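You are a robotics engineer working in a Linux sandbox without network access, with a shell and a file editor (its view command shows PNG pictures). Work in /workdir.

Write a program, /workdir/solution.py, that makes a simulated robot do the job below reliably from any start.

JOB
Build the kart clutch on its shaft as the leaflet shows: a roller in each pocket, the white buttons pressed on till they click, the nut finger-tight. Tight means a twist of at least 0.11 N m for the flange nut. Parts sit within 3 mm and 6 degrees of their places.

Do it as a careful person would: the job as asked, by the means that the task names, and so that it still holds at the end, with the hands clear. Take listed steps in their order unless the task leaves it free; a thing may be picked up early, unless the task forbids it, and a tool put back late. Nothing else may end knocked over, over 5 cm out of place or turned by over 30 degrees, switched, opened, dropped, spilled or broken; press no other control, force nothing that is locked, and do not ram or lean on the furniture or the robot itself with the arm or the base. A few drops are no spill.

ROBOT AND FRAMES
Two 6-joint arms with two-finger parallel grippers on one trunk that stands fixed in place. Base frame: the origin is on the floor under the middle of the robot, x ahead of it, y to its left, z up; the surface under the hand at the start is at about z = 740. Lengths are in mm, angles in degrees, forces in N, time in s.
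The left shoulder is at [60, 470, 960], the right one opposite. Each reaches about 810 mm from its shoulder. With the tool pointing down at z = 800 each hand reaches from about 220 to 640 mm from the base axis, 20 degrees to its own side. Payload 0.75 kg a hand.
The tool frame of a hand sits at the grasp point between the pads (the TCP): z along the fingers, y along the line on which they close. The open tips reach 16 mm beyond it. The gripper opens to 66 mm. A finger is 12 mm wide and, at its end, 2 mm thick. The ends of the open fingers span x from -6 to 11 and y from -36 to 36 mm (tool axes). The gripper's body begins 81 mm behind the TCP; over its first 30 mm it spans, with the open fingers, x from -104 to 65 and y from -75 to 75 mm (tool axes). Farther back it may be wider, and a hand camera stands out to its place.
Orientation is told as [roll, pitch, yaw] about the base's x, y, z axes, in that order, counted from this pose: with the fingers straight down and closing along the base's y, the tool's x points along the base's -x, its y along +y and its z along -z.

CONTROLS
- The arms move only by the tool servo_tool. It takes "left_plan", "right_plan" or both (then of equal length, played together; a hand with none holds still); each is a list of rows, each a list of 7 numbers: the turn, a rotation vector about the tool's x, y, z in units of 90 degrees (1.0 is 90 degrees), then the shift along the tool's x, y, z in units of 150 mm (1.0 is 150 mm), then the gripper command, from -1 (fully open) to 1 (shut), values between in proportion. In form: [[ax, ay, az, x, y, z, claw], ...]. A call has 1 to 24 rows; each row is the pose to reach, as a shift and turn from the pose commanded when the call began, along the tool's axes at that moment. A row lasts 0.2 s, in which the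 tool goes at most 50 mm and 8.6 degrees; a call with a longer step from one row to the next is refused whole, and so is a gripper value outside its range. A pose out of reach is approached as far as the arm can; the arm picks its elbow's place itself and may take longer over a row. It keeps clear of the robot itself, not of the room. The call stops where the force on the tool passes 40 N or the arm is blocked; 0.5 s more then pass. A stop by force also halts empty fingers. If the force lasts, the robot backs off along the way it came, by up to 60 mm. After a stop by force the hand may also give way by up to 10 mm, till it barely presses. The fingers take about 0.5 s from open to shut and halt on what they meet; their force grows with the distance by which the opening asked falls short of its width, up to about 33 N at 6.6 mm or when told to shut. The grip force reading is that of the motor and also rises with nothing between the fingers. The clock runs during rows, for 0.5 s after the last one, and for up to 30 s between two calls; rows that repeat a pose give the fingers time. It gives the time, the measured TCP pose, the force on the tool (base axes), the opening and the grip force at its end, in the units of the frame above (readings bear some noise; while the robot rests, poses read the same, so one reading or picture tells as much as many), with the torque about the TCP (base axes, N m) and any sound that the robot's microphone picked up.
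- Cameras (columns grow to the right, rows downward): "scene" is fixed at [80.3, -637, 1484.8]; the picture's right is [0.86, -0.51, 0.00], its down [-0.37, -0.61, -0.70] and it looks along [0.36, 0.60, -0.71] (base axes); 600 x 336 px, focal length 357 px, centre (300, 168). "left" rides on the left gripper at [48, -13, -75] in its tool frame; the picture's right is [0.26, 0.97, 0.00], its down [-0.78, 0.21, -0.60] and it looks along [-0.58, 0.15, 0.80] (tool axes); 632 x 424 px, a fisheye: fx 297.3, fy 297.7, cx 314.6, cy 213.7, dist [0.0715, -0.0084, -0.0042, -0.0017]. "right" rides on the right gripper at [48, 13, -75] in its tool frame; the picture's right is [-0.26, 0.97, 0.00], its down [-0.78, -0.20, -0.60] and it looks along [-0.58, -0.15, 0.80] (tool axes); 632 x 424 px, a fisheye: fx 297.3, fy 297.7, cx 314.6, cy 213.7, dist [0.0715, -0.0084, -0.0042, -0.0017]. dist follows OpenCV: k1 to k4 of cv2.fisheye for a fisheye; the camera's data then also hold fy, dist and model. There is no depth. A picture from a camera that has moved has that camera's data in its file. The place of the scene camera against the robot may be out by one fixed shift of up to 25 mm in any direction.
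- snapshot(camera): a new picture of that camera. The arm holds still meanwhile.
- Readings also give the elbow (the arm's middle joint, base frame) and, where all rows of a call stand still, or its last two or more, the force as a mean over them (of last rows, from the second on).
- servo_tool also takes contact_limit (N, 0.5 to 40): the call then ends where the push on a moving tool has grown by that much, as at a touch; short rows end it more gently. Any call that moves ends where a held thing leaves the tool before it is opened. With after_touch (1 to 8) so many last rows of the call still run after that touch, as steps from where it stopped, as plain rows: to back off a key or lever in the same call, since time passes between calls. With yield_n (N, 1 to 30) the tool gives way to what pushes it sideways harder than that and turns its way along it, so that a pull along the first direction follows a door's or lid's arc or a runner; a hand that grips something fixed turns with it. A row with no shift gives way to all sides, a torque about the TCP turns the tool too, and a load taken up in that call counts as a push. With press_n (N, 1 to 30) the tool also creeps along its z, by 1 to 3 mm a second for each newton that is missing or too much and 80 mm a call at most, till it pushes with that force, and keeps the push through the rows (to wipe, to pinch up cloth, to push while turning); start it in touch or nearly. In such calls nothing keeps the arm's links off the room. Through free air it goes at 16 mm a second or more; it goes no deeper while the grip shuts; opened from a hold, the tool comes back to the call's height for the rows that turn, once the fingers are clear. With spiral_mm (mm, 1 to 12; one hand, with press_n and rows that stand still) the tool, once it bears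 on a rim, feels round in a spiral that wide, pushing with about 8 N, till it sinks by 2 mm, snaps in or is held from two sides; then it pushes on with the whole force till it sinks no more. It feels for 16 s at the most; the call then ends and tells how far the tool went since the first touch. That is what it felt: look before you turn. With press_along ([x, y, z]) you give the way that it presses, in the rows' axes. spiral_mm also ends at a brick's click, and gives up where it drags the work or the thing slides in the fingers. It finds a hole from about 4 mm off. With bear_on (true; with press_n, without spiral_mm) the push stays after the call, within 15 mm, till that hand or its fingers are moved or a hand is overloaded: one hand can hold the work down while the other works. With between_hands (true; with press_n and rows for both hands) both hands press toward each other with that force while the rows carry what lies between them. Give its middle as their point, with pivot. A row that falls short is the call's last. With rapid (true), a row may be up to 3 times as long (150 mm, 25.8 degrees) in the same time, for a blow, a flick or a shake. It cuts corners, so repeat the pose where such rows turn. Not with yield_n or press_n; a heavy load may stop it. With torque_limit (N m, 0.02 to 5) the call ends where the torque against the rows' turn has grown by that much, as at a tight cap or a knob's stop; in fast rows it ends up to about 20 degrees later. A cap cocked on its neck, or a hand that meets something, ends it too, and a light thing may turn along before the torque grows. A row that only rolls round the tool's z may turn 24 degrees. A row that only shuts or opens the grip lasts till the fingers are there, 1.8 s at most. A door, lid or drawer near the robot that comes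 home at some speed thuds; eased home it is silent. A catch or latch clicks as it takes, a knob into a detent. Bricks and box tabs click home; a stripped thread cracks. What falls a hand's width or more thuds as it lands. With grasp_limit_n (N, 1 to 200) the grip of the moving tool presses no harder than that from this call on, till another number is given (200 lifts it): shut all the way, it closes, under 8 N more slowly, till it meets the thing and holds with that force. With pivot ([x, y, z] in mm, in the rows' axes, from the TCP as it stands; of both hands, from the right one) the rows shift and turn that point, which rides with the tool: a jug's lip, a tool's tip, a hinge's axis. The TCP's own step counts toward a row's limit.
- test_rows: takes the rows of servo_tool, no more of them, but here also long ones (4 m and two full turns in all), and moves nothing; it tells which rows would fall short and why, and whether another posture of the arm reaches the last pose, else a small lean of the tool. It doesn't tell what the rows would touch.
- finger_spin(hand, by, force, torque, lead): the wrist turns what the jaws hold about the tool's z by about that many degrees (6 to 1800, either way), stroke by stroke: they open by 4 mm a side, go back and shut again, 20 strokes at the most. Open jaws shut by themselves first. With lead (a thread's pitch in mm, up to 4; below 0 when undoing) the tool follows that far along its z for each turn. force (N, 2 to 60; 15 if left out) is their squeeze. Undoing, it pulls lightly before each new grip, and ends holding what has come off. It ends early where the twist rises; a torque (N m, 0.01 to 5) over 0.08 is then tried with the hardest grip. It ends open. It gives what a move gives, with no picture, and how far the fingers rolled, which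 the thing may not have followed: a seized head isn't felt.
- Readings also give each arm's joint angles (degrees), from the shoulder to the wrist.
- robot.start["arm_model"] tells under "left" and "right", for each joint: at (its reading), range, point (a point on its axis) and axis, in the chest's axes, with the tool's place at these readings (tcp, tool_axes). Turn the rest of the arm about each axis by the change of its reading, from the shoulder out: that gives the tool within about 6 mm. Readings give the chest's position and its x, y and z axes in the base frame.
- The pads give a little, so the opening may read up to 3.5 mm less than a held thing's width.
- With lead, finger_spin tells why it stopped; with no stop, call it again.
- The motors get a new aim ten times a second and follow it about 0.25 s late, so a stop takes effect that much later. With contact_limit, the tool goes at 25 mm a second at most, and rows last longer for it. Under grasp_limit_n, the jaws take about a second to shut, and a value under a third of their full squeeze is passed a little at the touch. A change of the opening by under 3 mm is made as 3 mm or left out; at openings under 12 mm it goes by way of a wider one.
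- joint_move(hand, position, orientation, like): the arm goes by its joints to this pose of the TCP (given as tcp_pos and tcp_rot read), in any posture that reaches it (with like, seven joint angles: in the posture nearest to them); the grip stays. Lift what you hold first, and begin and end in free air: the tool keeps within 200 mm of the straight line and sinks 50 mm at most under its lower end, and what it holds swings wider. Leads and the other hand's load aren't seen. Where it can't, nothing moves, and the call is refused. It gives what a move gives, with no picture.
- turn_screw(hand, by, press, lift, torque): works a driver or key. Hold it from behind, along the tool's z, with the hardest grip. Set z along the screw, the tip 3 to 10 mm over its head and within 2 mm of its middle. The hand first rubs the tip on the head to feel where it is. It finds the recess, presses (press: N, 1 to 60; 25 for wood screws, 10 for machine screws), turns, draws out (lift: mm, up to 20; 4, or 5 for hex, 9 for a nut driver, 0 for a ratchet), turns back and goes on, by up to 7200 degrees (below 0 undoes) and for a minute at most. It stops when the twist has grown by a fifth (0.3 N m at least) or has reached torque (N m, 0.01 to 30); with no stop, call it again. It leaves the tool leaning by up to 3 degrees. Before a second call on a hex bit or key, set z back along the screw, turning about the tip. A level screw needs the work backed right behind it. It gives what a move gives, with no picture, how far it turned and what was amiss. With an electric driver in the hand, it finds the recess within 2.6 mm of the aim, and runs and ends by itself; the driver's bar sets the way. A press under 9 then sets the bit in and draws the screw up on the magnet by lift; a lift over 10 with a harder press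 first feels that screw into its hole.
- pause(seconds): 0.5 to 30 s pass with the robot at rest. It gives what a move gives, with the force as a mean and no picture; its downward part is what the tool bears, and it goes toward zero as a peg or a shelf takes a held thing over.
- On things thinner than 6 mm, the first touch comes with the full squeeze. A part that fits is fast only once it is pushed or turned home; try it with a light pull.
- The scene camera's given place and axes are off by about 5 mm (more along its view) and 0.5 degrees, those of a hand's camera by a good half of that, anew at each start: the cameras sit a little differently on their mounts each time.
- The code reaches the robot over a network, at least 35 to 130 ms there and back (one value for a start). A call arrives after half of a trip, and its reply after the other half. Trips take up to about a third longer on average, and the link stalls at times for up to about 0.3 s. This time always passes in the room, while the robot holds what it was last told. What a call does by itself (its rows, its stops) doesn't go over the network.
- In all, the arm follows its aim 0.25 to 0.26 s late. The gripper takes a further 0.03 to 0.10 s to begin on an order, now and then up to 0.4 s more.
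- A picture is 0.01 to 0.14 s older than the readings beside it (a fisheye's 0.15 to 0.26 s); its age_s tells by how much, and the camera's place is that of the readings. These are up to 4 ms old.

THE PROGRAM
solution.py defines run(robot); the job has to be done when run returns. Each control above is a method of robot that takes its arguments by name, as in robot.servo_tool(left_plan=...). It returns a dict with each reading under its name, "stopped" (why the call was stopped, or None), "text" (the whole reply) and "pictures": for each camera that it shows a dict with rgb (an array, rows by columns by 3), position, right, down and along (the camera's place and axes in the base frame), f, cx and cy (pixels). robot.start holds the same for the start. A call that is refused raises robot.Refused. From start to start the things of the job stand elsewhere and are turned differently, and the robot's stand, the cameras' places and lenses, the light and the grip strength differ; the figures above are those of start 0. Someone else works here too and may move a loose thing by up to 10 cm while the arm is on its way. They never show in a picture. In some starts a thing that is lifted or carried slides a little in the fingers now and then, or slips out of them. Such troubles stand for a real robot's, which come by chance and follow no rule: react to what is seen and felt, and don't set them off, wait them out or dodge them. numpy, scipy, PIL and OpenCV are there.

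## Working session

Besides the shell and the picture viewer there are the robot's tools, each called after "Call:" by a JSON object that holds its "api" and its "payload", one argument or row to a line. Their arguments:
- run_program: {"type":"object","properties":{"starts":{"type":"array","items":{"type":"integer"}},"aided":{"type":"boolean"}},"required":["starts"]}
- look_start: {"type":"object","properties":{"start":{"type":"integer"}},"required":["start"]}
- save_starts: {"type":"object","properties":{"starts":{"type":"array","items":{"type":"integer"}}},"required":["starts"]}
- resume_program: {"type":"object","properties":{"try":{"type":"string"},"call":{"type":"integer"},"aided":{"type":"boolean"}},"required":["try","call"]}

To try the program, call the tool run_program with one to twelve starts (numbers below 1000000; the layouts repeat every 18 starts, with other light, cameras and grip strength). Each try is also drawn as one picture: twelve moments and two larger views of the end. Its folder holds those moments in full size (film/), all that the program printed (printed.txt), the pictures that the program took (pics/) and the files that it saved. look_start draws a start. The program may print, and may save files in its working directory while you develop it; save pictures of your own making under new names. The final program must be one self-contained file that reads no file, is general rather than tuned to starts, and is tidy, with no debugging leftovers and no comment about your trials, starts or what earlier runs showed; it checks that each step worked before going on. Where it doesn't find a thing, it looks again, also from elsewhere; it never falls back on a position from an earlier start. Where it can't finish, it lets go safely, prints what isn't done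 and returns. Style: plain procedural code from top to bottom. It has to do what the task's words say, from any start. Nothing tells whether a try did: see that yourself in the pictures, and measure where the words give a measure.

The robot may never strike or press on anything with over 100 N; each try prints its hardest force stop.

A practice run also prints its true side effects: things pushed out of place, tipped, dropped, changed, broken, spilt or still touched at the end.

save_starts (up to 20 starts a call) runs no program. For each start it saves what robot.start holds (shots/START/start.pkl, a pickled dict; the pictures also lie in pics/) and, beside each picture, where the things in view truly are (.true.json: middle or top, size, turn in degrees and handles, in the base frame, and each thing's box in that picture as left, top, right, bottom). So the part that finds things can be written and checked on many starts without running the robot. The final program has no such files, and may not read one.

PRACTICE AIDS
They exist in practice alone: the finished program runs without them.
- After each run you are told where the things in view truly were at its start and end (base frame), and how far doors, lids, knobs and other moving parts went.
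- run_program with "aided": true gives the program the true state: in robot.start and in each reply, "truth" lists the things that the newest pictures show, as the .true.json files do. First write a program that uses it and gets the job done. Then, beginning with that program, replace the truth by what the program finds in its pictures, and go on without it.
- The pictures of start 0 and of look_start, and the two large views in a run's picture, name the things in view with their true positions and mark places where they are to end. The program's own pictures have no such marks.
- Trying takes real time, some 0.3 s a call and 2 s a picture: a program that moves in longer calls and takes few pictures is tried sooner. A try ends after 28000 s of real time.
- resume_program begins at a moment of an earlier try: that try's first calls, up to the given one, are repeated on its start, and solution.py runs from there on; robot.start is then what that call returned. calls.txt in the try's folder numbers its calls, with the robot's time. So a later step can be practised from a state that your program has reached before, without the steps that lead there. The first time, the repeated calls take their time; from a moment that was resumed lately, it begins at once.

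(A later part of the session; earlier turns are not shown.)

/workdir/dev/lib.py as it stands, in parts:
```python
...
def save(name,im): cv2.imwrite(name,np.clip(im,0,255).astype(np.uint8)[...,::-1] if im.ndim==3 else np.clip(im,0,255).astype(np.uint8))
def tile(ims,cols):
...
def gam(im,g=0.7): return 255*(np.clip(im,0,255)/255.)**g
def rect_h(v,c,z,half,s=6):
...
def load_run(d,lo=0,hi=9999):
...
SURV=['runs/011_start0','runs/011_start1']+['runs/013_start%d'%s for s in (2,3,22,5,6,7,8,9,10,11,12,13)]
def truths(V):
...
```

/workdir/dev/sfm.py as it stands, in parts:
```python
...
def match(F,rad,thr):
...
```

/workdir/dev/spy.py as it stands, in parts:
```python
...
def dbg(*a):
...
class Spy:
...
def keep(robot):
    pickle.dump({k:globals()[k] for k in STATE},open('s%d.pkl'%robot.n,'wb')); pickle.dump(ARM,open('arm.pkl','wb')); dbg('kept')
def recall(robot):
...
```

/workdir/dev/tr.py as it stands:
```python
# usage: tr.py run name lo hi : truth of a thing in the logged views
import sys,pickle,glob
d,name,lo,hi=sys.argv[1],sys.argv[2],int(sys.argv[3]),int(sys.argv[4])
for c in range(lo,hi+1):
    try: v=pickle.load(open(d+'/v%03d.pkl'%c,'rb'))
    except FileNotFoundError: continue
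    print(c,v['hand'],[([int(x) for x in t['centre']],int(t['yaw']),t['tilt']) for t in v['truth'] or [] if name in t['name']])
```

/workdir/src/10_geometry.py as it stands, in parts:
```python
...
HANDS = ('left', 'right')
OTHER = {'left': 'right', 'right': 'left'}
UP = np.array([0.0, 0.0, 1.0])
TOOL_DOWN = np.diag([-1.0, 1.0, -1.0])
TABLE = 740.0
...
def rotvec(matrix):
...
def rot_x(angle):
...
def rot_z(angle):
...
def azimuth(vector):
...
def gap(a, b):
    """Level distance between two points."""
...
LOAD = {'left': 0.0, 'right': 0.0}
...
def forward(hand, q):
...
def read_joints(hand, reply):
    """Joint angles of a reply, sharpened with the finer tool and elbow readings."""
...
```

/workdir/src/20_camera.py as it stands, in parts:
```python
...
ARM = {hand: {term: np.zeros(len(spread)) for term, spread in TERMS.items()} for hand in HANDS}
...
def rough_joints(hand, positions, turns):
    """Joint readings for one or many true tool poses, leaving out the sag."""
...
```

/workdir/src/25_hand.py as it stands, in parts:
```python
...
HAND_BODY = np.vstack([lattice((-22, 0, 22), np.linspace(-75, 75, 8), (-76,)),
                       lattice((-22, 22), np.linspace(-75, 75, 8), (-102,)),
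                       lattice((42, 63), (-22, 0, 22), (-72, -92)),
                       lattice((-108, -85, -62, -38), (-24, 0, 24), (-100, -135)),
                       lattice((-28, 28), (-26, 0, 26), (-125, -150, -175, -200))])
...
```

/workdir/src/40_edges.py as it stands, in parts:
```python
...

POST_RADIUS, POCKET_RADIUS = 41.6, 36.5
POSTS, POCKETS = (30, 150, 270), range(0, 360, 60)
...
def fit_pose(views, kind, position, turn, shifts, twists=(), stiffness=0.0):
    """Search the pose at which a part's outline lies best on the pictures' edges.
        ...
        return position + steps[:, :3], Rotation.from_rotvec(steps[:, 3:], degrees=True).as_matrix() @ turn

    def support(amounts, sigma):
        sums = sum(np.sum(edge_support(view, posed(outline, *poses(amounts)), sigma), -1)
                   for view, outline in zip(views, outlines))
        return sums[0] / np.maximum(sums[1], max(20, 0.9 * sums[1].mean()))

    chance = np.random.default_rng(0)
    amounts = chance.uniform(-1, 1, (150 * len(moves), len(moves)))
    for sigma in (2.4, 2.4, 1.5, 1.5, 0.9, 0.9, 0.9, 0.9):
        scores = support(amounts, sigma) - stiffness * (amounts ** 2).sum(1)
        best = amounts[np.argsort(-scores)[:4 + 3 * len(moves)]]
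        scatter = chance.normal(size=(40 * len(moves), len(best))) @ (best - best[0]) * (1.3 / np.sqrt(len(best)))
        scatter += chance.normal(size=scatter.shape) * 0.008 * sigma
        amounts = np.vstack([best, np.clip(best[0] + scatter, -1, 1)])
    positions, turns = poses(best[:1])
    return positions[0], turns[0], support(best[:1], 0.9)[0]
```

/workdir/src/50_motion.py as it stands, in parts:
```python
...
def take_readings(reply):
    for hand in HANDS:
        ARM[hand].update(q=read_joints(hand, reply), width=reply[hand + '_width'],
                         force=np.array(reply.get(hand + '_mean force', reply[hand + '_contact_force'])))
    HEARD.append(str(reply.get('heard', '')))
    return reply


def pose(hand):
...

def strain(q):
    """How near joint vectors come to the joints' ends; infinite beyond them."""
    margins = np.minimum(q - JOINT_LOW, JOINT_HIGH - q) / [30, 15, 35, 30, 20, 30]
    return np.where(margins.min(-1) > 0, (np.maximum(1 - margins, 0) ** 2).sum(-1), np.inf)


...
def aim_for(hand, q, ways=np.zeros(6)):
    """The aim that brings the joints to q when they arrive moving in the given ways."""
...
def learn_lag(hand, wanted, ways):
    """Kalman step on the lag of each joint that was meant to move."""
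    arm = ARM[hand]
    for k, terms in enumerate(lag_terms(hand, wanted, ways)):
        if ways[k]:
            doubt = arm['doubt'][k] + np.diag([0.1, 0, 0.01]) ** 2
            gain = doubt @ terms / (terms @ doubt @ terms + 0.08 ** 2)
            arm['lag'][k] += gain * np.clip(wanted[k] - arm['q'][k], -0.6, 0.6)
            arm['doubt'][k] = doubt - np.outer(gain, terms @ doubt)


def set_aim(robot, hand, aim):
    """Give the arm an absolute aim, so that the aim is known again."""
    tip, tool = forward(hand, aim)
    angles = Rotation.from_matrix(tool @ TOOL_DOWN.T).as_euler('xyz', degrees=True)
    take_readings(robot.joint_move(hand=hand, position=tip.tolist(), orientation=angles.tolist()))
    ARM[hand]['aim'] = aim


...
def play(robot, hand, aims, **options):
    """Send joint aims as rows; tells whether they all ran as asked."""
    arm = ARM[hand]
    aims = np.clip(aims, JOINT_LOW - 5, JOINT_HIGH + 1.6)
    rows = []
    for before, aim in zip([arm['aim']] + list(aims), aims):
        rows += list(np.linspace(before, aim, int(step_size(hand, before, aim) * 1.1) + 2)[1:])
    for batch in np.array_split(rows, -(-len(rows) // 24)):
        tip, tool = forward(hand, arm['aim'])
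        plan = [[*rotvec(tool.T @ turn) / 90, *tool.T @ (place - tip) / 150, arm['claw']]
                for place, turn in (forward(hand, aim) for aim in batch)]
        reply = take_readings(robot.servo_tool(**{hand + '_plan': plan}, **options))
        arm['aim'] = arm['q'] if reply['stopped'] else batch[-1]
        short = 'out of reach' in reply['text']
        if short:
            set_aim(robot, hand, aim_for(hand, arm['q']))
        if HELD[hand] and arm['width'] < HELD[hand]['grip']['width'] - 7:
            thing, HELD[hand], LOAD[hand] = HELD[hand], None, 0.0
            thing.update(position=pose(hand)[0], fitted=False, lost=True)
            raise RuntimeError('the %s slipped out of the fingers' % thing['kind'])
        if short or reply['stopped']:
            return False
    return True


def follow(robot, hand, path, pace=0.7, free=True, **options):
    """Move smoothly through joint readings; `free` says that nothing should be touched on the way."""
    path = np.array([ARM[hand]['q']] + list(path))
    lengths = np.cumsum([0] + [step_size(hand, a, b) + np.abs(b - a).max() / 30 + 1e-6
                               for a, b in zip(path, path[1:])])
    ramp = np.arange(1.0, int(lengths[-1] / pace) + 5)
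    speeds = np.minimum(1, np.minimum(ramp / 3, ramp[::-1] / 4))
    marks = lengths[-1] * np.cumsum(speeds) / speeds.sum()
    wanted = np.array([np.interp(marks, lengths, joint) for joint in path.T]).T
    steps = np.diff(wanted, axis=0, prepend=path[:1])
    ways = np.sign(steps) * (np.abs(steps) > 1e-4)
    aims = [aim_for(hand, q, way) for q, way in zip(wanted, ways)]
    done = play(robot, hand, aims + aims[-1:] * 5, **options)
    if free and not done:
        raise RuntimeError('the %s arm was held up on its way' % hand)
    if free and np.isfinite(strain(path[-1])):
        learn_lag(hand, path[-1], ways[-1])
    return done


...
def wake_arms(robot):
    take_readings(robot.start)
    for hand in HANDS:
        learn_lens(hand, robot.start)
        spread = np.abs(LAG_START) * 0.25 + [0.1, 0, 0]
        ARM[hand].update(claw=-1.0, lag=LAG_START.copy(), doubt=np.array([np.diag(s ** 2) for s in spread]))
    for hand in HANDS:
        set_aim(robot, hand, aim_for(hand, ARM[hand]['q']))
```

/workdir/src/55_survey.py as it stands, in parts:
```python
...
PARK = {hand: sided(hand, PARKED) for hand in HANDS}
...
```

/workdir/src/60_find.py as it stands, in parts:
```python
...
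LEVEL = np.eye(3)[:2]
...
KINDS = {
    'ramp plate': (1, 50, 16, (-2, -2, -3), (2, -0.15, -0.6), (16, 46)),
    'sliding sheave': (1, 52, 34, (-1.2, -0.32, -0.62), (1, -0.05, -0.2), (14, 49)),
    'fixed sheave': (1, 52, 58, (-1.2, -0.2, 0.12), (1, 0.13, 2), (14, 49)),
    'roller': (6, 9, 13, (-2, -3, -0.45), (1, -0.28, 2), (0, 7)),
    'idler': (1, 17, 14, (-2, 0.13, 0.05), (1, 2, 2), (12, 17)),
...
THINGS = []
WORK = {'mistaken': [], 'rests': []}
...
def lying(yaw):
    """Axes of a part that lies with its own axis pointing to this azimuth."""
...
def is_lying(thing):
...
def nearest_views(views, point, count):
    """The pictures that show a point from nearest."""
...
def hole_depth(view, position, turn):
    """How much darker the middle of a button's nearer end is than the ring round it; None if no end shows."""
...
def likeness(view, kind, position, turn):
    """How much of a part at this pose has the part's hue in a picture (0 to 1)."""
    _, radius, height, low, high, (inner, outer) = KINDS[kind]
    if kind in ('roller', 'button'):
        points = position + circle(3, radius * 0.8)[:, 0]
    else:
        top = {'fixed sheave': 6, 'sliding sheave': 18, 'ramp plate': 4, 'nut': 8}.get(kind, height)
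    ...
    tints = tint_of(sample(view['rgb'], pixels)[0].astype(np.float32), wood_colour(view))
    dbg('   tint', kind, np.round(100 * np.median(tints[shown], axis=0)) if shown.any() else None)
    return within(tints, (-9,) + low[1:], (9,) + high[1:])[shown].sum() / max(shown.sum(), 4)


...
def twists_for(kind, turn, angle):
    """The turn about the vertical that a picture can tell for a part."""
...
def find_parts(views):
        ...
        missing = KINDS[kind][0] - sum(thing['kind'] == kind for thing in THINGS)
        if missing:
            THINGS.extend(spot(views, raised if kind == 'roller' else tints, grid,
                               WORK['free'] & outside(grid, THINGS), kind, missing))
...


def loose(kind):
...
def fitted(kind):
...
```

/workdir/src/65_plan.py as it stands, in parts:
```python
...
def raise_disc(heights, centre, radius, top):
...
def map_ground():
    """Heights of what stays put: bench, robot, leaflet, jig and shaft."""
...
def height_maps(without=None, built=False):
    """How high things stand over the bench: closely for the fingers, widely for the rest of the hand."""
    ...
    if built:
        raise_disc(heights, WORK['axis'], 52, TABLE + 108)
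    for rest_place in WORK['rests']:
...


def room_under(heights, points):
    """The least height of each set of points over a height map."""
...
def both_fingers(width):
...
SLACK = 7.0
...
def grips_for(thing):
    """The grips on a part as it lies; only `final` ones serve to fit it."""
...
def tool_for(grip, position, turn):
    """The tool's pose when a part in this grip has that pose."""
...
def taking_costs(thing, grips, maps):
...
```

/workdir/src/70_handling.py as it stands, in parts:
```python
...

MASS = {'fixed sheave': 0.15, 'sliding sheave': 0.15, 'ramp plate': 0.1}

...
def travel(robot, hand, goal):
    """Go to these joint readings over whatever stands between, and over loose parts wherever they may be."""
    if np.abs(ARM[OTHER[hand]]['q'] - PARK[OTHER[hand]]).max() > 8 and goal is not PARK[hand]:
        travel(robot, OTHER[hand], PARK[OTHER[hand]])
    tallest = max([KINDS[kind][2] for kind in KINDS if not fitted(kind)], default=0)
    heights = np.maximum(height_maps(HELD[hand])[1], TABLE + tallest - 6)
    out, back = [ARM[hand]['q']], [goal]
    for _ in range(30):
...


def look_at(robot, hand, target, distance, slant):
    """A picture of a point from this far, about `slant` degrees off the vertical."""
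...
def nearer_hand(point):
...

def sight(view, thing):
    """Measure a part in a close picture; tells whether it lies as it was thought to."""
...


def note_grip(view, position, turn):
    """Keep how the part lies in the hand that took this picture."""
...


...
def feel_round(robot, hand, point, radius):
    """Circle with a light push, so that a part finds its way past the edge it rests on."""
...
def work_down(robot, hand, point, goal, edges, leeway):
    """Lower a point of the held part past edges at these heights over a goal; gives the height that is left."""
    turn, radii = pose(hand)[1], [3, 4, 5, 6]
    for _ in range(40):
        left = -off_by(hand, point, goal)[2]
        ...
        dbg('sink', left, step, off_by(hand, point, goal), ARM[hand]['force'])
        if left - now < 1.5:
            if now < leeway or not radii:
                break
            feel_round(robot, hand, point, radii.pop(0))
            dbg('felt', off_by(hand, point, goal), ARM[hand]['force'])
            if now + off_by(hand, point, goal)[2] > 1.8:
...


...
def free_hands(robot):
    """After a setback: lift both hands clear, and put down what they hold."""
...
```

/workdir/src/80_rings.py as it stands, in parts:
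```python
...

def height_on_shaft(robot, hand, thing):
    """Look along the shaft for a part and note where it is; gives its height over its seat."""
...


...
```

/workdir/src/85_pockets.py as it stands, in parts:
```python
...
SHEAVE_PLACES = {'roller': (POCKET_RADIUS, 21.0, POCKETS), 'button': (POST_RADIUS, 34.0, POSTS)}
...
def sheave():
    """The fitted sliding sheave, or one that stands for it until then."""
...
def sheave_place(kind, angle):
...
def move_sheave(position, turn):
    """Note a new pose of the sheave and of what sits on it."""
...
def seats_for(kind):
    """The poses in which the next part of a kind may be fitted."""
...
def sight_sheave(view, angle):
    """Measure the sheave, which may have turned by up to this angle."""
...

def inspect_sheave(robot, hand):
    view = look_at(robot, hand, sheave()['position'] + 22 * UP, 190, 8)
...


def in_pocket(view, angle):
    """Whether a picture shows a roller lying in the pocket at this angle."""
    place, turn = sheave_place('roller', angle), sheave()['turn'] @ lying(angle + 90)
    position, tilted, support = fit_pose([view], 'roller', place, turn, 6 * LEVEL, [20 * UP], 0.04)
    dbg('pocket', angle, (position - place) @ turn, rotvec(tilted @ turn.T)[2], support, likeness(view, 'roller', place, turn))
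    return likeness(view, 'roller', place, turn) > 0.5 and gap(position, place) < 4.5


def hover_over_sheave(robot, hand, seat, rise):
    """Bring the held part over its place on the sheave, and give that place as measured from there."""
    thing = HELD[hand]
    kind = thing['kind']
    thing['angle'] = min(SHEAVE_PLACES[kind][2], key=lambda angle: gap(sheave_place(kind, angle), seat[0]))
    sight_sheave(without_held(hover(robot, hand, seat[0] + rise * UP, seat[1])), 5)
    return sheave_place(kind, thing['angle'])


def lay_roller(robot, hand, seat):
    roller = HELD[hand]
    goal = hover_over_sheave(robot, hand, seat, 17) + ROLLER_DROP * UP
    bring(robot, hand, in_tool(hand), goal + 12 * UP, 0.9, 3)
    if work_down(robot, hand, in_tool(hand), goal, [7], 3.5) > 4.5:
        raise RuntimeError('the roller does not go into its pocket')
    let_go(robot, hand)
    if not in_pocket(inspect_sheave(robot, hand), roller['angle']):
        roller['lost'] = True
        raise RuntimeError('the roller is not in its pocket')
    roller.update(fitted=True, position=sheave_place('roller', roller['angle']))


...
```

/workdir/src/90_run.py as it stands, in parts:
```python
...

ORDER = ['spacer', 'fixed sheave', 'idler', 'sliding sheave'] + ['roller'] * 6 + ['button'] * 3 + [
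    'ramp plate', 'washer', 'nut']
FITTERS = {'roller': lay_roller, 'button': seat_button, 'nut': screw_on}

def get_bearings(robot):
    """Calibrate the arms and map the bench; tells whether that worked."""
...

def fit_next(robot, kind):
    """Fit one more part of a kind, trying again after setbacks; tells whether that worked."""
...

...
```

View /tmp/a.png

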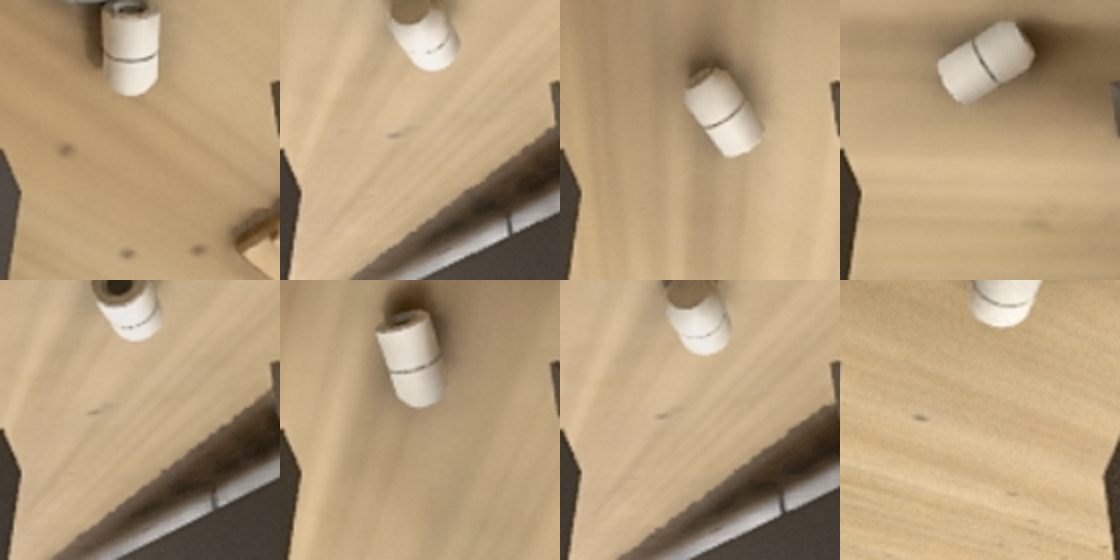

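```bash
cd /workdir && python3 - <<'EOF'
import re,glob,numpy as np
K=[];E=[];D=[]
for f in glob.glob('runs/023_*/dbg.txt'):
    for l in open(f):
        m=re.match(r'\d+ bring (\d) \[(.*?)\]',l)
        if m: K.append(int(m[1])); E.append([float(x) for x in m[2].split()])
        m=re.match(r'\d+ gripped \[(.*?)\]',l)
        if m: D.append([float(x) for x in m[1].split()])
print(np.bincount(K)); E=np.array(E); D=np.array(D)
print(np.percentile(np.hypot(E[:,0],E[:,1]),[50,90,100]), np.percentile(np.hypot(D[:,0],D[:,1]),[50,90,100]),np.percentile(D[:,2],[0,10,50,90,100]))
EOF
cat dev/tplan.py; python3 - <<'EOF'
import pickle,numpy as np
L=pickle.load(open('/workdir/runs/023_start5/log.pkl','rb'))
for n,k,kw,r,aim,load in L:
    if n==123: print(r['text'])
EOF
```

```text
[27 44 20 16  3  1  2]
[0.76157731 1.1045361  1.25299641] [1.4        2.66270539 4.10487515] [-2.2  -0.8   0.    0.96  2.5 ]
exec(open('/workdir/dev/lib.py').read())
SEAT={'spacer':30,'fixed sheave':40,'idler':52,'sliding sheave':66,'ramp plate':98,'washer':114,'nut':119}
def desc(R):
    lean=np.degrees(np.arcsin(np.clip(-R[2,0],-1,1))); return '%d/%d'%(azimuth(R[:,1])-90,lean)
def seats_for(kind):
    A=WORK['axis']
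    if kind in SEAT:
        if kind=='ramp plate': return [(A+SEAT[kind]*UP,SH['turn']@rot_z(a)) for a in (0,120,240)]
        return [(A+SEAT[kind]*UP,rot_z(a)) for a in range(0,360,15)]
    done=[t['position'] for t in THINGS if t['fitted'] and t['kind']==kind]
    if kind=='roller':
        S=[(SH['position']+SH['turn']@(34*heading(a)+23*UP),SH['turn']@lying(a+f)@rot_z(r)) for a in POCKETS for f in (90,-90) for r in range(0,360,10)]
    else: S=[(p,rot_z(a)) for p in post_places(SH,34) for a in range(0,360,15)]
    return [s for s in S if all(gap(s[0],d)>10 for d in done)]
for d in (sys.argv[1:] or SURV):
    ARM.update(pickle.load(open(d+'/arm.pkl','rb'))); W,T=pickle.load(open(d+'/world.pkl','rb')); WORK.update(W); THINGS[:]=T; map_ground(); t0=time.time()
    for t in THINGS:
        if t['kind']=='roller': t['rest']=t['position']
    SH=[t for t in THINGS if t['kind']=='sliding sheave'][0]; out=[]
    for kind in ['spacer','fixed sheave','idler','sliding sheave']+['roller']*6+['button']*3+['ramp plate','washer','nut']:
        if kind in ('fixed sheave','sliding sheave'):
            for t in THINGS:
                if not t['fitted'] and t['kind'] in ('button','nut','washer','ramp plate','idler') and in_shadow(t):
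                    S=[(WORK['axis']+115*UP+(40*heading(180) if t['kind']=='button' else 0),rot_z(a)) for a in range(0,360,30)]
                    p=plan_detour(t,S); out.append('[%s %.1f]'%(t['kind'][:3],p['cost']))
                    if p['cost']<99: t['position'],t['turn']=p['goal']
        t=[t for t in THINGS if t['kind']==kind and not t['fitted']][0]; o=kind[:3]+':'
        for k in range(3):
            p=(plan_direct if kind=='roller' else plan_move)(t,seats_for(kind))
            o+='%s%.1f'%(p['hand'][0].upper(),p['cost'])
            t['position'],t['turn']=p['goal']
            if p['direct']: o+='(%s)'%desc(t['turn']@p['grip']['turn']).split('/')[1]; break
            o+='>'
        t['fitted']=True
        if p['cost']>1.5 or k: out.append(o)
    print(d[-7:],'%.0fs'%(time.time()-t0),*out)
t: 293.1
left_tcp_pos: [365.4, 472.2, 1072.8]
left_tcp_rot: [0.0, -1.0, 0.4]
left_contact_force: [-0.3, -1.4, -0.3]
left_ft_torque: [-0.02, 0.03, 0.02]
left_width: 65.9
left_grip_force: 0.1
left_joint angles: [-0.4, -10.8, 0.0, 99.5, 0.0, 90.3, -0.1]
left_elbow: [62.0, 469.9, 1266.1]
right_tcp_pos: [316.1, 57.2, 886.8]
right_tcp_rot: [-1.0, -8.0, 64.1]
right_contact_force: [-0.7, -1.7, -3.0]
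right_ft_torque: [0.06, -0.05, -0.07]
right_width: 0.0
right_grip_force: 25.0
right_joint angles: [64.4, 47.2, 0.0, 49.7, -1.1, 75.2, 0.6]
right_elbow: [171.8, -235.0, 1120.1]
right joints allow a turn about the tool's z of: [170.0, -170.0]
chest position: [-0.1, 0.0, 960.0]
chest axes: [[1.0, 0.0, 0.0], [0.0, 1.0, 0.0], [0.0, 0.0, 1.0]]
stopped in row 6 (right hand): the held thing left the tool; the commanded pose is now the measured one
```

```bash
cd /workdir && python3 dev/jl.py runs/023_start5 right 118 130; python3 dev/tr.py runs/023_start5 'fixed' 110 140;  python3 dev/tr.py runs/023_start13 'fixed' 110 140; python3 dev/tr.py runs/023_start0 'fixed' 50 131 | awk 'NR%2==1'
```

```text
118 9 q [64.4 53.4 57.1 -0.9 60.9  0.9] aim-q [-0.  -2.  -0.3  0.   0.  -0.4] tip [317.4  64.6 773.7] F [ 2.6  3.4 -1.2] 32.0
119 9 q [64.4 53.4 57.1 -0.9 61.   0.6] aim-q [-0.  -2.  -0.2 -0.3 -0.1  0. ] tip [317.4  64.2 773.9] F [ 2.1  3.4 -2.2] 32.0
120 5 q [64.4 53.4 57.1 -1.  61.1  0.6] aim-q [-0.1 -1.3 -0.2 -0.1 -0.3  0. ] tip [317.4  64.  773.8] F [-0.2  0.1 -0.1] 23.0
121 2 q [64.4 53.4 57.1 -1.  61.1  0.6] aim-q [-0.1 -1.3 -0.2 -0.1 -0.2  0. ] tip [317.3  64.  773.8] F [ 0.5 -0.7  0.7] 23.0
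123 24 q [64.4 47.1 49.7 -1.1 75.2  0.6] aim-q [0. 0. 0. 0. 0. 0.] tip [317.6  62.9 872.8] F [-0.7 -1.7 -3. ] 0.0
124 0 q [64.4 47.1 49.6 -1.  75.2  0.6] aim-q [-0.  -0.   0.1 -0.1 -0.   0. ] tip [317.4  63.4 873.2] F [1.1 1.6 0.3] 0.0
125 0 q [64.4 47.1 49.7 -1.  75.2  0.6] aim-q [ 0.   0.   0.  -0.1  0.   0. ] tip [317.3  63.3 873.1] F [-0.1  0.9  0.7] 0.0
126 2 q [64.4 47.1 49.6 -0.9 75.1  0.6] aim-q [-0.  -1.3 -0.2 -0.2 -0.1  0. ] tip [317.4  63.7 873.4] F [ 0.6  0.7 -2.4] 0.0
127 9 q [64.4 47.  49.3 -0.9 75.3  0.6] aim-q [-0.  -1.3  0.2 -0.2 -0.3  0. ] tip [318.1  64.7 876.1] F [ 0.4 -0.8 -2.3] 0.0
128 14 q [22.4 10.  81.8  1.  83.8 -0.8] aim-q [ 0.8 -0.7 -0.1 -1.3  0.7  0.7] tip [ 456.7 -301.8 1020.5] F [5.2 2.7 1.9] 0.0
129 14 q [ -1.5 -10.8 101.    1.8  89.1  -1.5] aim-q [ 1.2 -0.4 -0.7 -1.8  0.8  1.2] tip [ 368.7 -471.4 1049.9] F [3.7 0.2 1.2] 0.0
130 0 q [ -1.6 -10.9 101.1   1.8  89.1  -1.5] aim-q [ 1.2 -0.3 -0.8 -1.8  0.8  1.2] tip [ 368.3 -471.6 1049.6] F [3.5 0.3 0.3] 0.0
114 right [([312, 64, 769], 73, 0)]
122 right [([312, 63, 769], 73, 0)]
133 left [([310, 58, 769], 75, 0)]
136 left [([310, 58, 769], 75, 0)]
139 left [([310, 58, 769], 75, 0)]
114 left [([539, 327, 769], 23, 0)]
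121 left [([539, 327, 769], 23, 0)]
129 left [([532, 329, 769], 21, 0)]
132 left [([532, 329, 769], 21, 0)]
135 left [([532, 329, 769], 21, 0)]
138 left [([532, 329, 769], 21, 0)]
53 right [([253, -58, 769], -47, 0)]
59 right [([253, -58, 769], -47, 0)]
71 left [([253, -58, 769], -47, 0)]
91 left [([253, -58, 769], -47, 0)]
105 right [([253, -58, 769], -47, 0)]
122 right [([304, 12, 769], -47, 0)]
128 right [([304, 12, 769], -47, 0)]
```

```bash
cd /workdir
python3 - <<'EOF'
import re
def sub(f,a,b,n=1):
    s=open(f).read(); assert s.count(a)>=1,(f,a); open(f,'w').write(s.replace(a,b) if n==0 else s.replace(a,b,n))
M='src/50_motion.py'
sub(M,"""        ARM[hand].update(q=read_joints(hand, reply), width=reply[hand + '_width'],
""","""        ARM[hand].update(q=read_joints(hand, reply), listed=reply[hand + '_joint angles'], width=reply[hand + '_width'],
""")
sub(M,'''def strain(q):''','''def bearing(hand):
    """How hard the hand presses down on something, in N."""
    return ARM[hand]['force'][2] + 9.8 * LOAD[hand]


def strain(q):''')
sub(M,'''def set_aim(robot, hand, aim):
    """Give the arm an absolute aim, so that the aim is known again."""
    tip, tool = forward(hand, aim)
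    angles = Rotation.from_matrix(tool @ TOOL_DOWN.T).as_euler('xyz', degrees=True)
    take_readings(robot.joint_move(hand=hand, position=tip.tolist(), orientation=angles.tolist()))
    ARM[hand]['aim'] = aim
''','''def reset_aim(robot, hand):
    """Give the arm an absolute aim where it stands, since a stop leaves its aim in doubt."""
    aim = aim_for(hand, ARM[hand]['q'])
    tip, tool = forward(hand, aim)
    angles = Rotation.from_matrix(tool @ TOOL_DOWN.T).as_euler('xyz', degrees=True)
    take_readings(robot.joint_move(hand=hand, position=tip.tolist(), orientation=angles.tolist(),
                                   like=list(ARM[hand]['listed'])))
    ARM[hand].update(aim=aim, astray=False)
''')
sub(M,"""        arm['aim'] = arm['q'] if reply['stopped'] else batch[-1]
        short = 'out of reach' in reply['text']
        if short:
            set_aim(robot, hand, aim_for(hand, arm['q']))
""","""        arm['aim'] = batch[-1]
        if reply['stopped']:
            arm.update(aim=arm['q'], astray=True)
        short = 'out of reach' in reply['text']
        if short:
            reset_aim(robot, hand)
""")
sub(M,"""        set_aim(robot, hand, aim_for(hand, ARM[hand]['q']))
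""","""        reset_aim(robot, hand)
""")
sub(M,"""    if free and np.isfinite(strain(path[-1])):
        learn_lag(hand, path[-1], ways[-1])
""","""    if done and np.isfinite(strain(path[-1])):
        learn_lag(hand, path[-1], ways[-1] if free else ways[-1] * [0, -1 < bearing(hand) < 3, 0, 0, 0, 0])
""")
sub(M,"""            doubt = arm['doubt'][k] + np.diag([0.1, 0, 0.01]) ** 2
            gain = doubt @ terms / (terms @ doubt @ terms + 0.08 ** 2)
""","""            doubt = arm['doubt'][k] + np.diag([0.08, 0, 0.03]) ** 2
            gain = doubt @ terms / (terms @ doubt @ terms + 0.09 ** 2)
""")
H='src/70_handling.py'
sub(H,"MASS = {'fixed sheave': 0.15, 'sliding sheave': 0.15, 'ramp plate': 0.1}","MASS = {'spacer': 0.04, 'fixed sheave': 0.35, 'idler': 0.04, 'sliding sheave': 0.3, 'ramp plate': 0.2}")
sub(H,"""        travel(robot, OTHER[hand], PARK[OTHER[hand]])
""","""        travel(robot, OTHER[hand], PARK[OTHER[hand]])
    if ARM[hand]['astray']:
        reset_aim(robot, hand)
""")
sub(H,"""    turn, radii = pose(hand)[1], [3, 4, 5, 6]
    for _ in range(40):""","""    turn, radii, stalls = pose(hand)[1], [3, 4, 5, 6], 0
    for _ in range(50):""")
sub(H,"""        if left - now < 1.5:
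            if now < leeway or not radii:
                break
            feel_round(robot, hand, point, radii.pop(0))
""","""        stalls = stalls + 1 if left - now < 1.5 else 0
        if stalls > (0 if bearing(hand) > 3.5 else 2):
            if now < leeway or not radii:
                break
            stalls = 0
            feel_round(robot, hand, point, radii.pop(0))
""")
sub('src/40_edges.py',"POST_RADIUS, POCKET_RADIUS = 41.6, 36.5","POST_RADIUS, POCKET_RADIUS = 41.6, 34.2")
sub('src/40_edges.py',"(150 * len(moves), len(moves))","(600 * len(moves), len(moves))")
sub('src/65_plan.py',"raise_disc(heights, WORK['axis'], 52, TABLE + 108)","raise_disc(heights, WORK['axis'], 56, TABLE + 118)")
EOF
grep -n "POCKET_RADIUS" src/*.py; cat dev/tfind.py
```

```text
src/40_edges.py:21:POST_RADIUS, POCKET_RADIUS = 41.6, 34.2
src/85_pockets.py:4:SHEAVE_PLACES = {'roller': (POCKET_RADIUS, 21.0, POCKETS), 'button': (POST_RADIUS, 34.0, POSTS)}
exec(open('/workdir/dev/lib.py').read())
NAME={'shaft spacer':'spacer','idler bushing':'idler','roller weight':'roller','thick washer':'washer','slide button':'button','flange nut':'nut'}
for d in (sys.argv[1:] or SURV):
    V=load_run(d)[:16]; T=truths(V); THINGS.clear(); t=time.time()
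    for h in HANDS: ARM[h].pop('wood',None)
    ok=find_bench(V); map_ground(); WORK["rests"]=[]; find_parts(V); t=time.time()-t
    A=[];B=[];rows=[]
    for th in THINGS:
        c=[x for x in T if NAME.get(x['name'],x['name'])==th['kind']]
        x=min(c,key=lambda x:gap(x['centre'],th['position'])); rows.append((th,x))
        if gap(x['centre'],th['position'])<25: A.append(complex(*th['position'][:2])); B.append(complex(*x['centre'][:2]))
    A=np.array(A);B=np.array(B); r=np.sum((B-B.mean())*np.conj(A-A.mean())); r/=abs(r); f=lambda p:(complex(*p[:2])-A.mean())*r+B.mean()
    bad=[]
    for th,x in rows:
        e=abs(f(th['position'])-complex(*x['centre'][:2])); k=th['kind']
        dy={'button':lambda:wrap(azimuth(th['turn'][:,2])-x['yaw'],180),'roller':lambda:wrap(azimuth(th['turn'][:,2])-x['yaw']-90,180),'ramp plate':lambda:wrap(azimuth(th['turn'][:,0])-x['yaw'],120),'sliding sheave':lambda:wrap(azimuth(th['turn'][:,0])-x['yaw'],120),'nut':lambda:wrap(azimuth(th['turn'][:,0])-x['yaw'],60)}.get(k,lambda:0)()
        if e>2.5 or abs(dy)>10 or th['score']<0.2: bad.append('%s %.1f/%d s%.2f'%(k[:7],e,dy,th['score']))
    a=f(WORK['axis']); print(d[-7:],ok,len(THINGS),'%.0fs'%t,'shaft %.0f %.0f L%.0f R%.0f'%(a.real,a.imag,abs(a-(60+470j)),abs(a-(60-470j))),'leaf',int(WORK['leaflet'].sum()),bad)
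    pickle.dump((WORK,THINGS),open(d+'/world.pkl','wb'))
```

```bash
cd /workdir && python3 - <<'EOF'
def sub(f,a,b,n=1):
    s=open(f).read(); assert s.count(a)>=1,(f,a); open(f,'w').write(s.replace(a,b) if n==0 else s.replace(a,b,n))
def between(f,a,b,new):
    s=open(f).read(); i=s.index(a); j=s.index(b,i) if b else len(s); open(f,'w').write(s[:i]+new+s[j:])
H='src/70_handling.py'
between(H,'def sight(view, thing):','def note_grip','''def tell_ends(view, button, position, turn):
    """Fit a lying button both ways round, and tell its open end from its cap."""
    ends = sorted([turn, turn @ rot_x(180)], key=lambda turn: (view['eye'] - position) @ turn[:, 2])
    fits = [fit_pose([view], 'button', position, turn, 3 * LEVEL, [15 * UP]) for turn in ends]
    depth = hole_depth(view, *fits[0][:2])
    dbg('  hole', depth, fits[0][2], fits[1][2])
    trust, button['trust'] = button.get('trust', 0.01), 0.04
    if depth is None or 0.1 < depth < 0.5:
        return max(fits, key=lambda fit: fit[2] + trust * fit[1][:, 2] @ button['turn'][:, 2])
    return fits[int(depth < 0.3)]


def sight(view, thing):
    """Measure a part in a close picture; tells whether it lies as it was thought to."""
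    kind, place = thing['kind'], thing['position']
    yaws = {'button': (0, 90, 180, 270), 'roller': (0, 90), 'sliding sheave': (0, 60), 'ramp plate': (0, 60)}
    reach, angle = (13, 48) if is_lying(thing) else (8, 32)
    turns = [rot_z(yaw) @ thing['turn'] for yaw in yaws.get(kind, [0])]
    fits = [fit_pose([view], kind, place, turn, reach * LEVEL, twists_for(kind, turn, angle)) for turn in turns]
    position, turn, support = max(fits, key=lambda fit: fit[2])
    dbg('  fits', np.round([100 * fit[2] for fit in fits]))
    if kind == 'button':
        position, turn, support = tell_ends(view, thing, position, turn)
    shifted, turned = gap(position, place), np.linalg.norm(rotvec(turn @ thing['turn'].T))
    dbg('sight', kind, position - place, turned, support, likeness(view, kind, position, turn))
    if support < 0.3 or likeness(view, kind, position, turn) < 0.25:
        thing.update(lost=not thing['fitted'])
        WORK['mistaken'].append(place)
        raise RuntimeError('the %s is not where it was' % kind)
    thing.update(position=position, turn=turn)
    return shifted < 6 and turned < 12


''')
P='src/85_pockets.py'
between(P,'def inspect_sheave','def hover_over_sheave','''def in_pocket(view, angle):
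    """Whether a picture shows a roller lying in the pocket at this angle."""
    place, turn = sheave_place('roller', angle), sheave()['turn'] @ lying(angle + 90)
    if likeness(view, 'roller', place, turn) < 0.3:
        return False
    position, tilted, support = fit_pose([view], 'roller', place, turn, 8 * LEVEL, [30 * UP], 0.04)
    dbg('pocket', angle, (position - place) @ turn, rotvec(tilted @ turn.T)[2], support, likeness(view, 'roller', place, turn))
    return gap(position, place) < 6


def inspect_sheave(robot, hand):
    """Look down on the sheave, and note how it stands and which pockets hold a roller."""
    view = look_at(robot, hand, sheave()['position'] + 22 * UP, 190, 8)
    sight_sheave(view, 50)
    THINGS[:] = [thing for thing in THINGS if thing['kind'] != 'roller' or not thing['fitted']]
    for angle in POCKETS:
        if in_pocket(view, angle):
            THINGS.append({'kind': 'roller', 'position': sheave_place('roller', angle), 'turn': lying(0),
                           'angle': angle, 'fitted': True, 'lost': False})


''')
sub(P,"""    if not in_pocket(inspect_sheave(robot, hand), roller['angle']):
        roller['lost'] = True
        raise RuntimeError('the roller is not in its pocket')
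    roller.update(fitted=True, position=sheave_place('roller', roller['angle']))
""","""    roller['fitted'] = True
    inspect_sheave(robot, hand)
    if all(thing['angle'] != roller['angle'] for thing in fitted('roller')):
        raise RuntimeError('the roller is not in its pocket')
""")
sub('src/60_find.py',"        if missing:\n","        if missing > 0:\n")
R='src/90_run.py'
sub(R,"""ORDER = ['spacer', 'fixed sheave', 'idler', 'sliding sheave'] + ['roller'] * 6 + ['button'] * 3 + [
    'ramp plate', 'washer', 'nut']
""","""ORDER = ['spacer', 'fixed sheave', 'idler', 'sliding sheave', 'roller', 'button', 'ramp plate', 'washer', 'nut']
""")
between(R,'def fit_next',None,'''def still_to_fit():
    return [kind for kind in ORDER for _ in range(KINDS[kind][0] - len(fitted(kind)))]


def recover(robot):
    """After a setback: get the hands clear, and see how the open clutch stands."""
    free_hands(robot)
    if fitted('sliding sheave') and not fitted('ramp plate') and not on_shaft('ramp plate'):
        inspect_sheave(robot, nearer_hand(WORK['axis']))


def build(robot):
    """Fit the parts in their order, trying again after setbacks."""
    fewest, setbacks, moves, upset = len(still_to_fit()), 0, 0, False
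    while setbacks < 9 and moves < 30:
        try:
            if upset:
                recover(robot)
            upset = False
            if not still_to_fit() or setbacks > 6:
                break
            advance(robot, still_to_fit()[0])
        except (RuntimeError, robot.Refused) as setback:
            print('setback:', setback)
            dbg('SETBACK', setback)
            setbacks, upset = setbacks + 1, True
        moves += 1
        if len(still_to_fit()) < fewest:
            fewest, setbacks, moves = len(still_to_fit()), 0, 0


def run(robot):
    wake_arms(robot)
    try:
        if get_bearings(robot):
            build(robot)
        for hand in HANDS:
            travel(robot, hand, PARK[hand])
    except (RuntimeError, robot.Refused) as setback:
        print('setback:', setback)
    print('not done: ' + ', '.join(still_to_fit()) if still_to_fit() else 'the clutch is built')
''')
sub('src/80_rings.py','def height_on_shaft','''def on_shaft(kind):
    """Whether a part of this kind has been left on the shaft short of being fitted."""
    return any(gap(thing['position'], WORK['axis']) < 5 for thing in loose(kind))


def height_on_shaft''')
sub('src/60_find.py',"    dbg('   tint', kind, np.round(100 * np.median(tints[shown], axis=0)) if shown.any() else None)\n","")
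EOF
cat > dev/full.py <<'EOF'

import traceback
_run=run; _advance=advance
def now(robot): return robot.log[-1][3]['t'] if robot.log else 0
def advance(robot,kind):
    keep(robot); t=time.process_time(); n=len(still_to_fit()); _advance(robot,kind)
    if len(still_to_fit())<n: dbg('## done',kind,'cpu %.0f'%(time.process_time()-t),'t',now(robot))
def run(robot):
    robot=Spy(robot)
    try: _run(robot)
    except Exception as e: dbg(traceback.format_exc()); print('CRASH',repr(e)[:200])
    finally: pickle.dump(robot.log,open('log.pkl','wb')); keep(robot)
EOF
sed -i "s/; dbg('kept')//" dev/spy.py
cat > dev/tplan.py <<'EOF'
exec(open('/workdir/dev/lib.py').read()); exec(open('/workdir/src/90_run.py').read())
def dbg(*a): pass
def lean_of(R): return '%d'%(np.degrees(np.arcsin(np.clip(-R[2,0],-1,1))))
def lean(R): return int(round(np.degrees(np.arctan2(R[2,0]*1,-R[2,2]))))
out=[]
def carry_out(robot,t,p):
    k=t['kind']; o='%s:%s%.1f%s'%(k[:3],p['hand'][0].upper(),p['cost'],'' if p['direct'] else '>')
    if p['cost']>2.2 or not p['direct']: out.append(o)
    if not np.isfinite(p['cost']): out.append('at %s yaw %d'%((t['position']-WORK['axis'])[:2].round(),azimuth(t['turn'][:,2]))); p['direct']=True; p['goal']=seats_for(k)[0]
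    t['position'],t['turn']=p['goal']; t['fitted']=p['direct']
    if p['direct'] and k in SHEAVE_PLACES: t['angle']=min(SHEAVE_PLACES[k][2],key=lambda a:gap(sheave_place(k,a),t['position']))
def take(robot,hand,hub,grip): return False
def inspect_sheave(robot,hand):
    import inspect; a=inspect.stack()[1].frame.f_locals['angle']; out.append('turn%d'%a); move_sheave(sheave()['position'],rot_z(a)@sheave()['turn'])
if __name__=='__main__':
  for d in (sys.argv[1:] or SURV):
    ARM.update(pickle.load(open(d+'/arm.pkl','rb'))); W,T=pickle.load(open(d+'/world.pkl','rb')); WORK.update(W); THINGS[:]=T; map_ground(); t0=time.time(); out.clear()
    for _ in range(50):
        if not still_to_fit() or not loose(still_to_fit()[0]): break
        advance(None,still_to_fit()[0])
    print(d[-7:],'%.0fs'%(time.time()-t0),*out,still_to_fit(),flush=True)
EOF
(timeout 560 python3 dev/tfind.py | grep -v spot) 2>&1 | tail -15
```

```text
_start0 True 16 12s shaft 445 -60 L655 R563 leaf 15625 []
_start1 True 16 12s shaft 495 -160 L765 R534 leaf 8592 ['nut 1.0/-12 s0.58']
_start2 True 16 12s shaft 445 -110 L696 R527 leaf 14796 ['button 0.7/89 s0.56']
_start3 True 16 12s shaft 495 -110 L725 R564 leaf 8302 []
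start22 True 16 11s shaft 445 -61 L656 R562 leaf 12883 []
_start5 True 16 11s shaft 445 -160 L739 R494 leaf 12405 []
_start6 True 16 10s shaft 445 40 L577 R639 leaf 20609 []
_start7 True 16 11s shaft 445 -60 L655 R563 leaf 14457 ['button 0.6/-87 s0.41']
_start8 True 16 11s shaft 495 -60 L685 R598 leaf 6825 ['button 3.7/-79 s0.41']
_start9 True 16 11s shaft 495 -110 L725 R565 leaf 10819 ['nut 1.2/20 s0.51']
start10 True 16 13s shaft 495 -110 L724 R565 leaf 9781 []
start11 True 16 12s shaft 545 -59 L718 R636 leaf 4815 ['roller 0.4/-11 s0.50', 'button 4.2/-70 s0.41']
start12 True 16 13s shaft 495 91 L577 R709 leaf 8252 []
start13 True 16 12s shaft 445 140 L507 R721 leaf 12935 ['idler 2.6/0 s0.52']
```

```bash
cd /workdir && timeout 570 python3 dev/tplan.py
```

```text
_start0 10s but:R4.6> but:R3.5> but:R3.6> nut:R3.2> []
_start1 11s was:R3.9> but:R3.6> fix:L2.2> sli:L1.9> but:R3.5> []
_start2 8s rol:R1.5> was:R1.9> but:R2.3 but:Linf at [76. 22.] yaw 71 but:R3.6> []
_start3 10s but:R4.9> fix:L2.0> sli:L3.0 but:R3.5> but:R3.5> nut:L3.6> []
start22 9s nut:R3.4> but:R3.5> but:R3.5> []
_start5 9s nut:R1.6> sli:L1.9> but:R3.5> []
_start6 10s rol:R2.2 rol:R1.9> rol:R2.0> but:R3.1 but:L3.5> nut:R2.8> []
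_start7 9s idl:R3.3> but:R4.0> but:R3.8> []
_start8 7s rol:R1.6> but:R4.3> nut:R2.5 []
_start9 8s but:R3.9> but:R5.4> fix:L2.9 sli:L2.9 but:R3.6> []
start10 10s was:R2.0> nut:R4.5> fix:R2.6 idl:L2.0> sli:L2.6 but:R3.5> []
start11 9s fix:L2.4 idl:L2.6 rol:R3.4> turn-60 but:Linf at [76. 20.] yaw 66 but:R3.5> nut:R4.6 []
start12 10s but:R7.2> rol:L2.5 rol:R2.0> rol:R2.0> rol:R2.6> nut:L3.3> []
start13 8s nut:L1.8> rol:R1.9> rol:R2.2> but:R2.7 but:L3.6> ram:R3.0 []
```

```bash
cd /workdir && cat > /tmp/t3.py <<'EOF'
exec(open('/workdir/dev/lib.py').read())
for d in ('runs/013_start2','runs/013_start11','runs/013_start12','runs/013_start9'):
    ARM.update(pickle.load(open(d+'/arm.pkl','rb'))); W,T=pickle.load(open(d+'/world.pkl','rb')); WORK.update(W); THINGS[:]=T; map_ground()
    V=load_run(d)[:16]; print(d,WORK['axis'],[(t['centre'],t['yaw']) for t in truths(V) if 'button' in t['name']])
    for b in loose('button'):
        g=grips_for(b); maps=height_maps(b); c=taking_costs(b,g,maps)
        print('  ',b['position']-WORK['axis'],azimuth(b['turn'][:,2]).round(),c.min((1,2)),np.isfinite(c).sum())
        if not c.min()<3:
            for hand in HANDS:
                P,R=zip(*[tool_for(x,b['position'],b['turn']) for x in g]); P=np.array(P);R=np.array(R)
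                s=strain(rough_joints(hand,P,R))+strain(rough_joints(hand,P+25*UP,R)); body=room_under(maps[1],P[:,None]+HAND_BODY@R.transpose(0,2,1))
                w=np.array([x['width']+SLACK for x in g]); F=both_fingers(0)+w[:,None,None]*(both_fingers(1)-both_fingers(0)); fr=room_under(maps[0],P[:,None]+F@R.transpose(0,2,1))
                ok=np.isfinite(s); print('     ',hand,'reach',ok.sum(),'body',(ok&(body>5)).sum(),'fing',(ok&(fr>-1.5)).sum(),'best finger room',np.sort(fr[ok&(body>5)])[-4:])
EOF
python3 /tmp/t3.py; python3 - <<'EOF'
exec(open('/workdir/dev/lib.py').read())
ims=[]
for d in ('runs/013_start2','runs/013_start11'):
    V=load_run(d)[:16]; W,T=pickle.load(open(d+'/world.pkl','rb')); b=min([t for t in T if t['kind']=='button'],key=lambda t:gap(t['position'],W['axis']))
    for v in nearest_views(V,b['position'],2): ims.append(gam(rect_h(v,W['axis']+[50,0,0],750,110,2.5)).astype(np.uint8))
save('/tmp/a.png',tile(ims,2))
EOF
```

```text
runs/013_start2 [ 443.66 -107.41  740.  ] [([539.0, -229.0, 746.0], 59.0), ([521.0, -89.0, 746.0], -18.0), ([360.0, -73.0, 746.0], 83.0)]
   [75.54 21.68  6.5 ] 72.0 [inf inf] 0
      left reach 3 body 0 fing 0 best finger room []
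      right reach 97 body 14 fing 2 best finger room [-14.5  -14.5   -6.25  -6.11]
   [  94.67 -120.      6.5 ] -121.0 [inf 0.7] 157
   [-85.95  34.62   6.5 ] -93.0 [1.27 0.7 ] 153
runs/013_start11 [547.41 -60.12 740.  ] [([330.0, -235.0, 746.0], -130.0), ([363.0, -126.0, 746.0], -142.0), ([621.0, -40.0, 746.0], 63.0)]
   [75.89 20.1   6.5 ] 66.0 [inf inf] 0
      left reach 0 body 0 fing 0 best finger room []
      right reach 8 body 0 fing 0 best finger room []
   [-215.09 -174.29    6.5 ] 47.0 [inf 0.7] 203
   [-182.24  -70.64    6.5 ] 148.0 [1.35 0.36] 246
runs/013_start12 [492.1   92.13 740.  ] [([353.0, 85.0, 746.0], -98.0), ([603.0, 7.0, 746.0], 55.0), ([302.0, -75.0, 746.0], 81.0)]
   [107.86 -83.31   6.5 ] 56.0 [ inf 6.92] 1
      left reach 7 body 0 fing 6 best finger room []
      right reach 3 body 1 fing 2 best finger room [1.5]
   [-194.54 -166.15    6.5 ] 83.0 [0.81 0.7 ] 257
   [-142.88   -6.13    6.5 ] -90.0 [0.7  0.64] 236
runs/013_start9 [ 497.57 -107.43  740.  ] [([614.0, -113.0, 746.0], -62.0), ([601.0, -64.0, 746.0], -29.0), ([325.0, -445.0, 746.0], 161.0)]
   [119.47  -2.33   6.5 ] -62.0 [ inf 1.66] 13
   [-169.32 -336.02    6.5 ] 161.0 [ inf 0.82] 177
   [106.48  47.18   6.5 ] -30.0 [ inf 2.48] 2
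```

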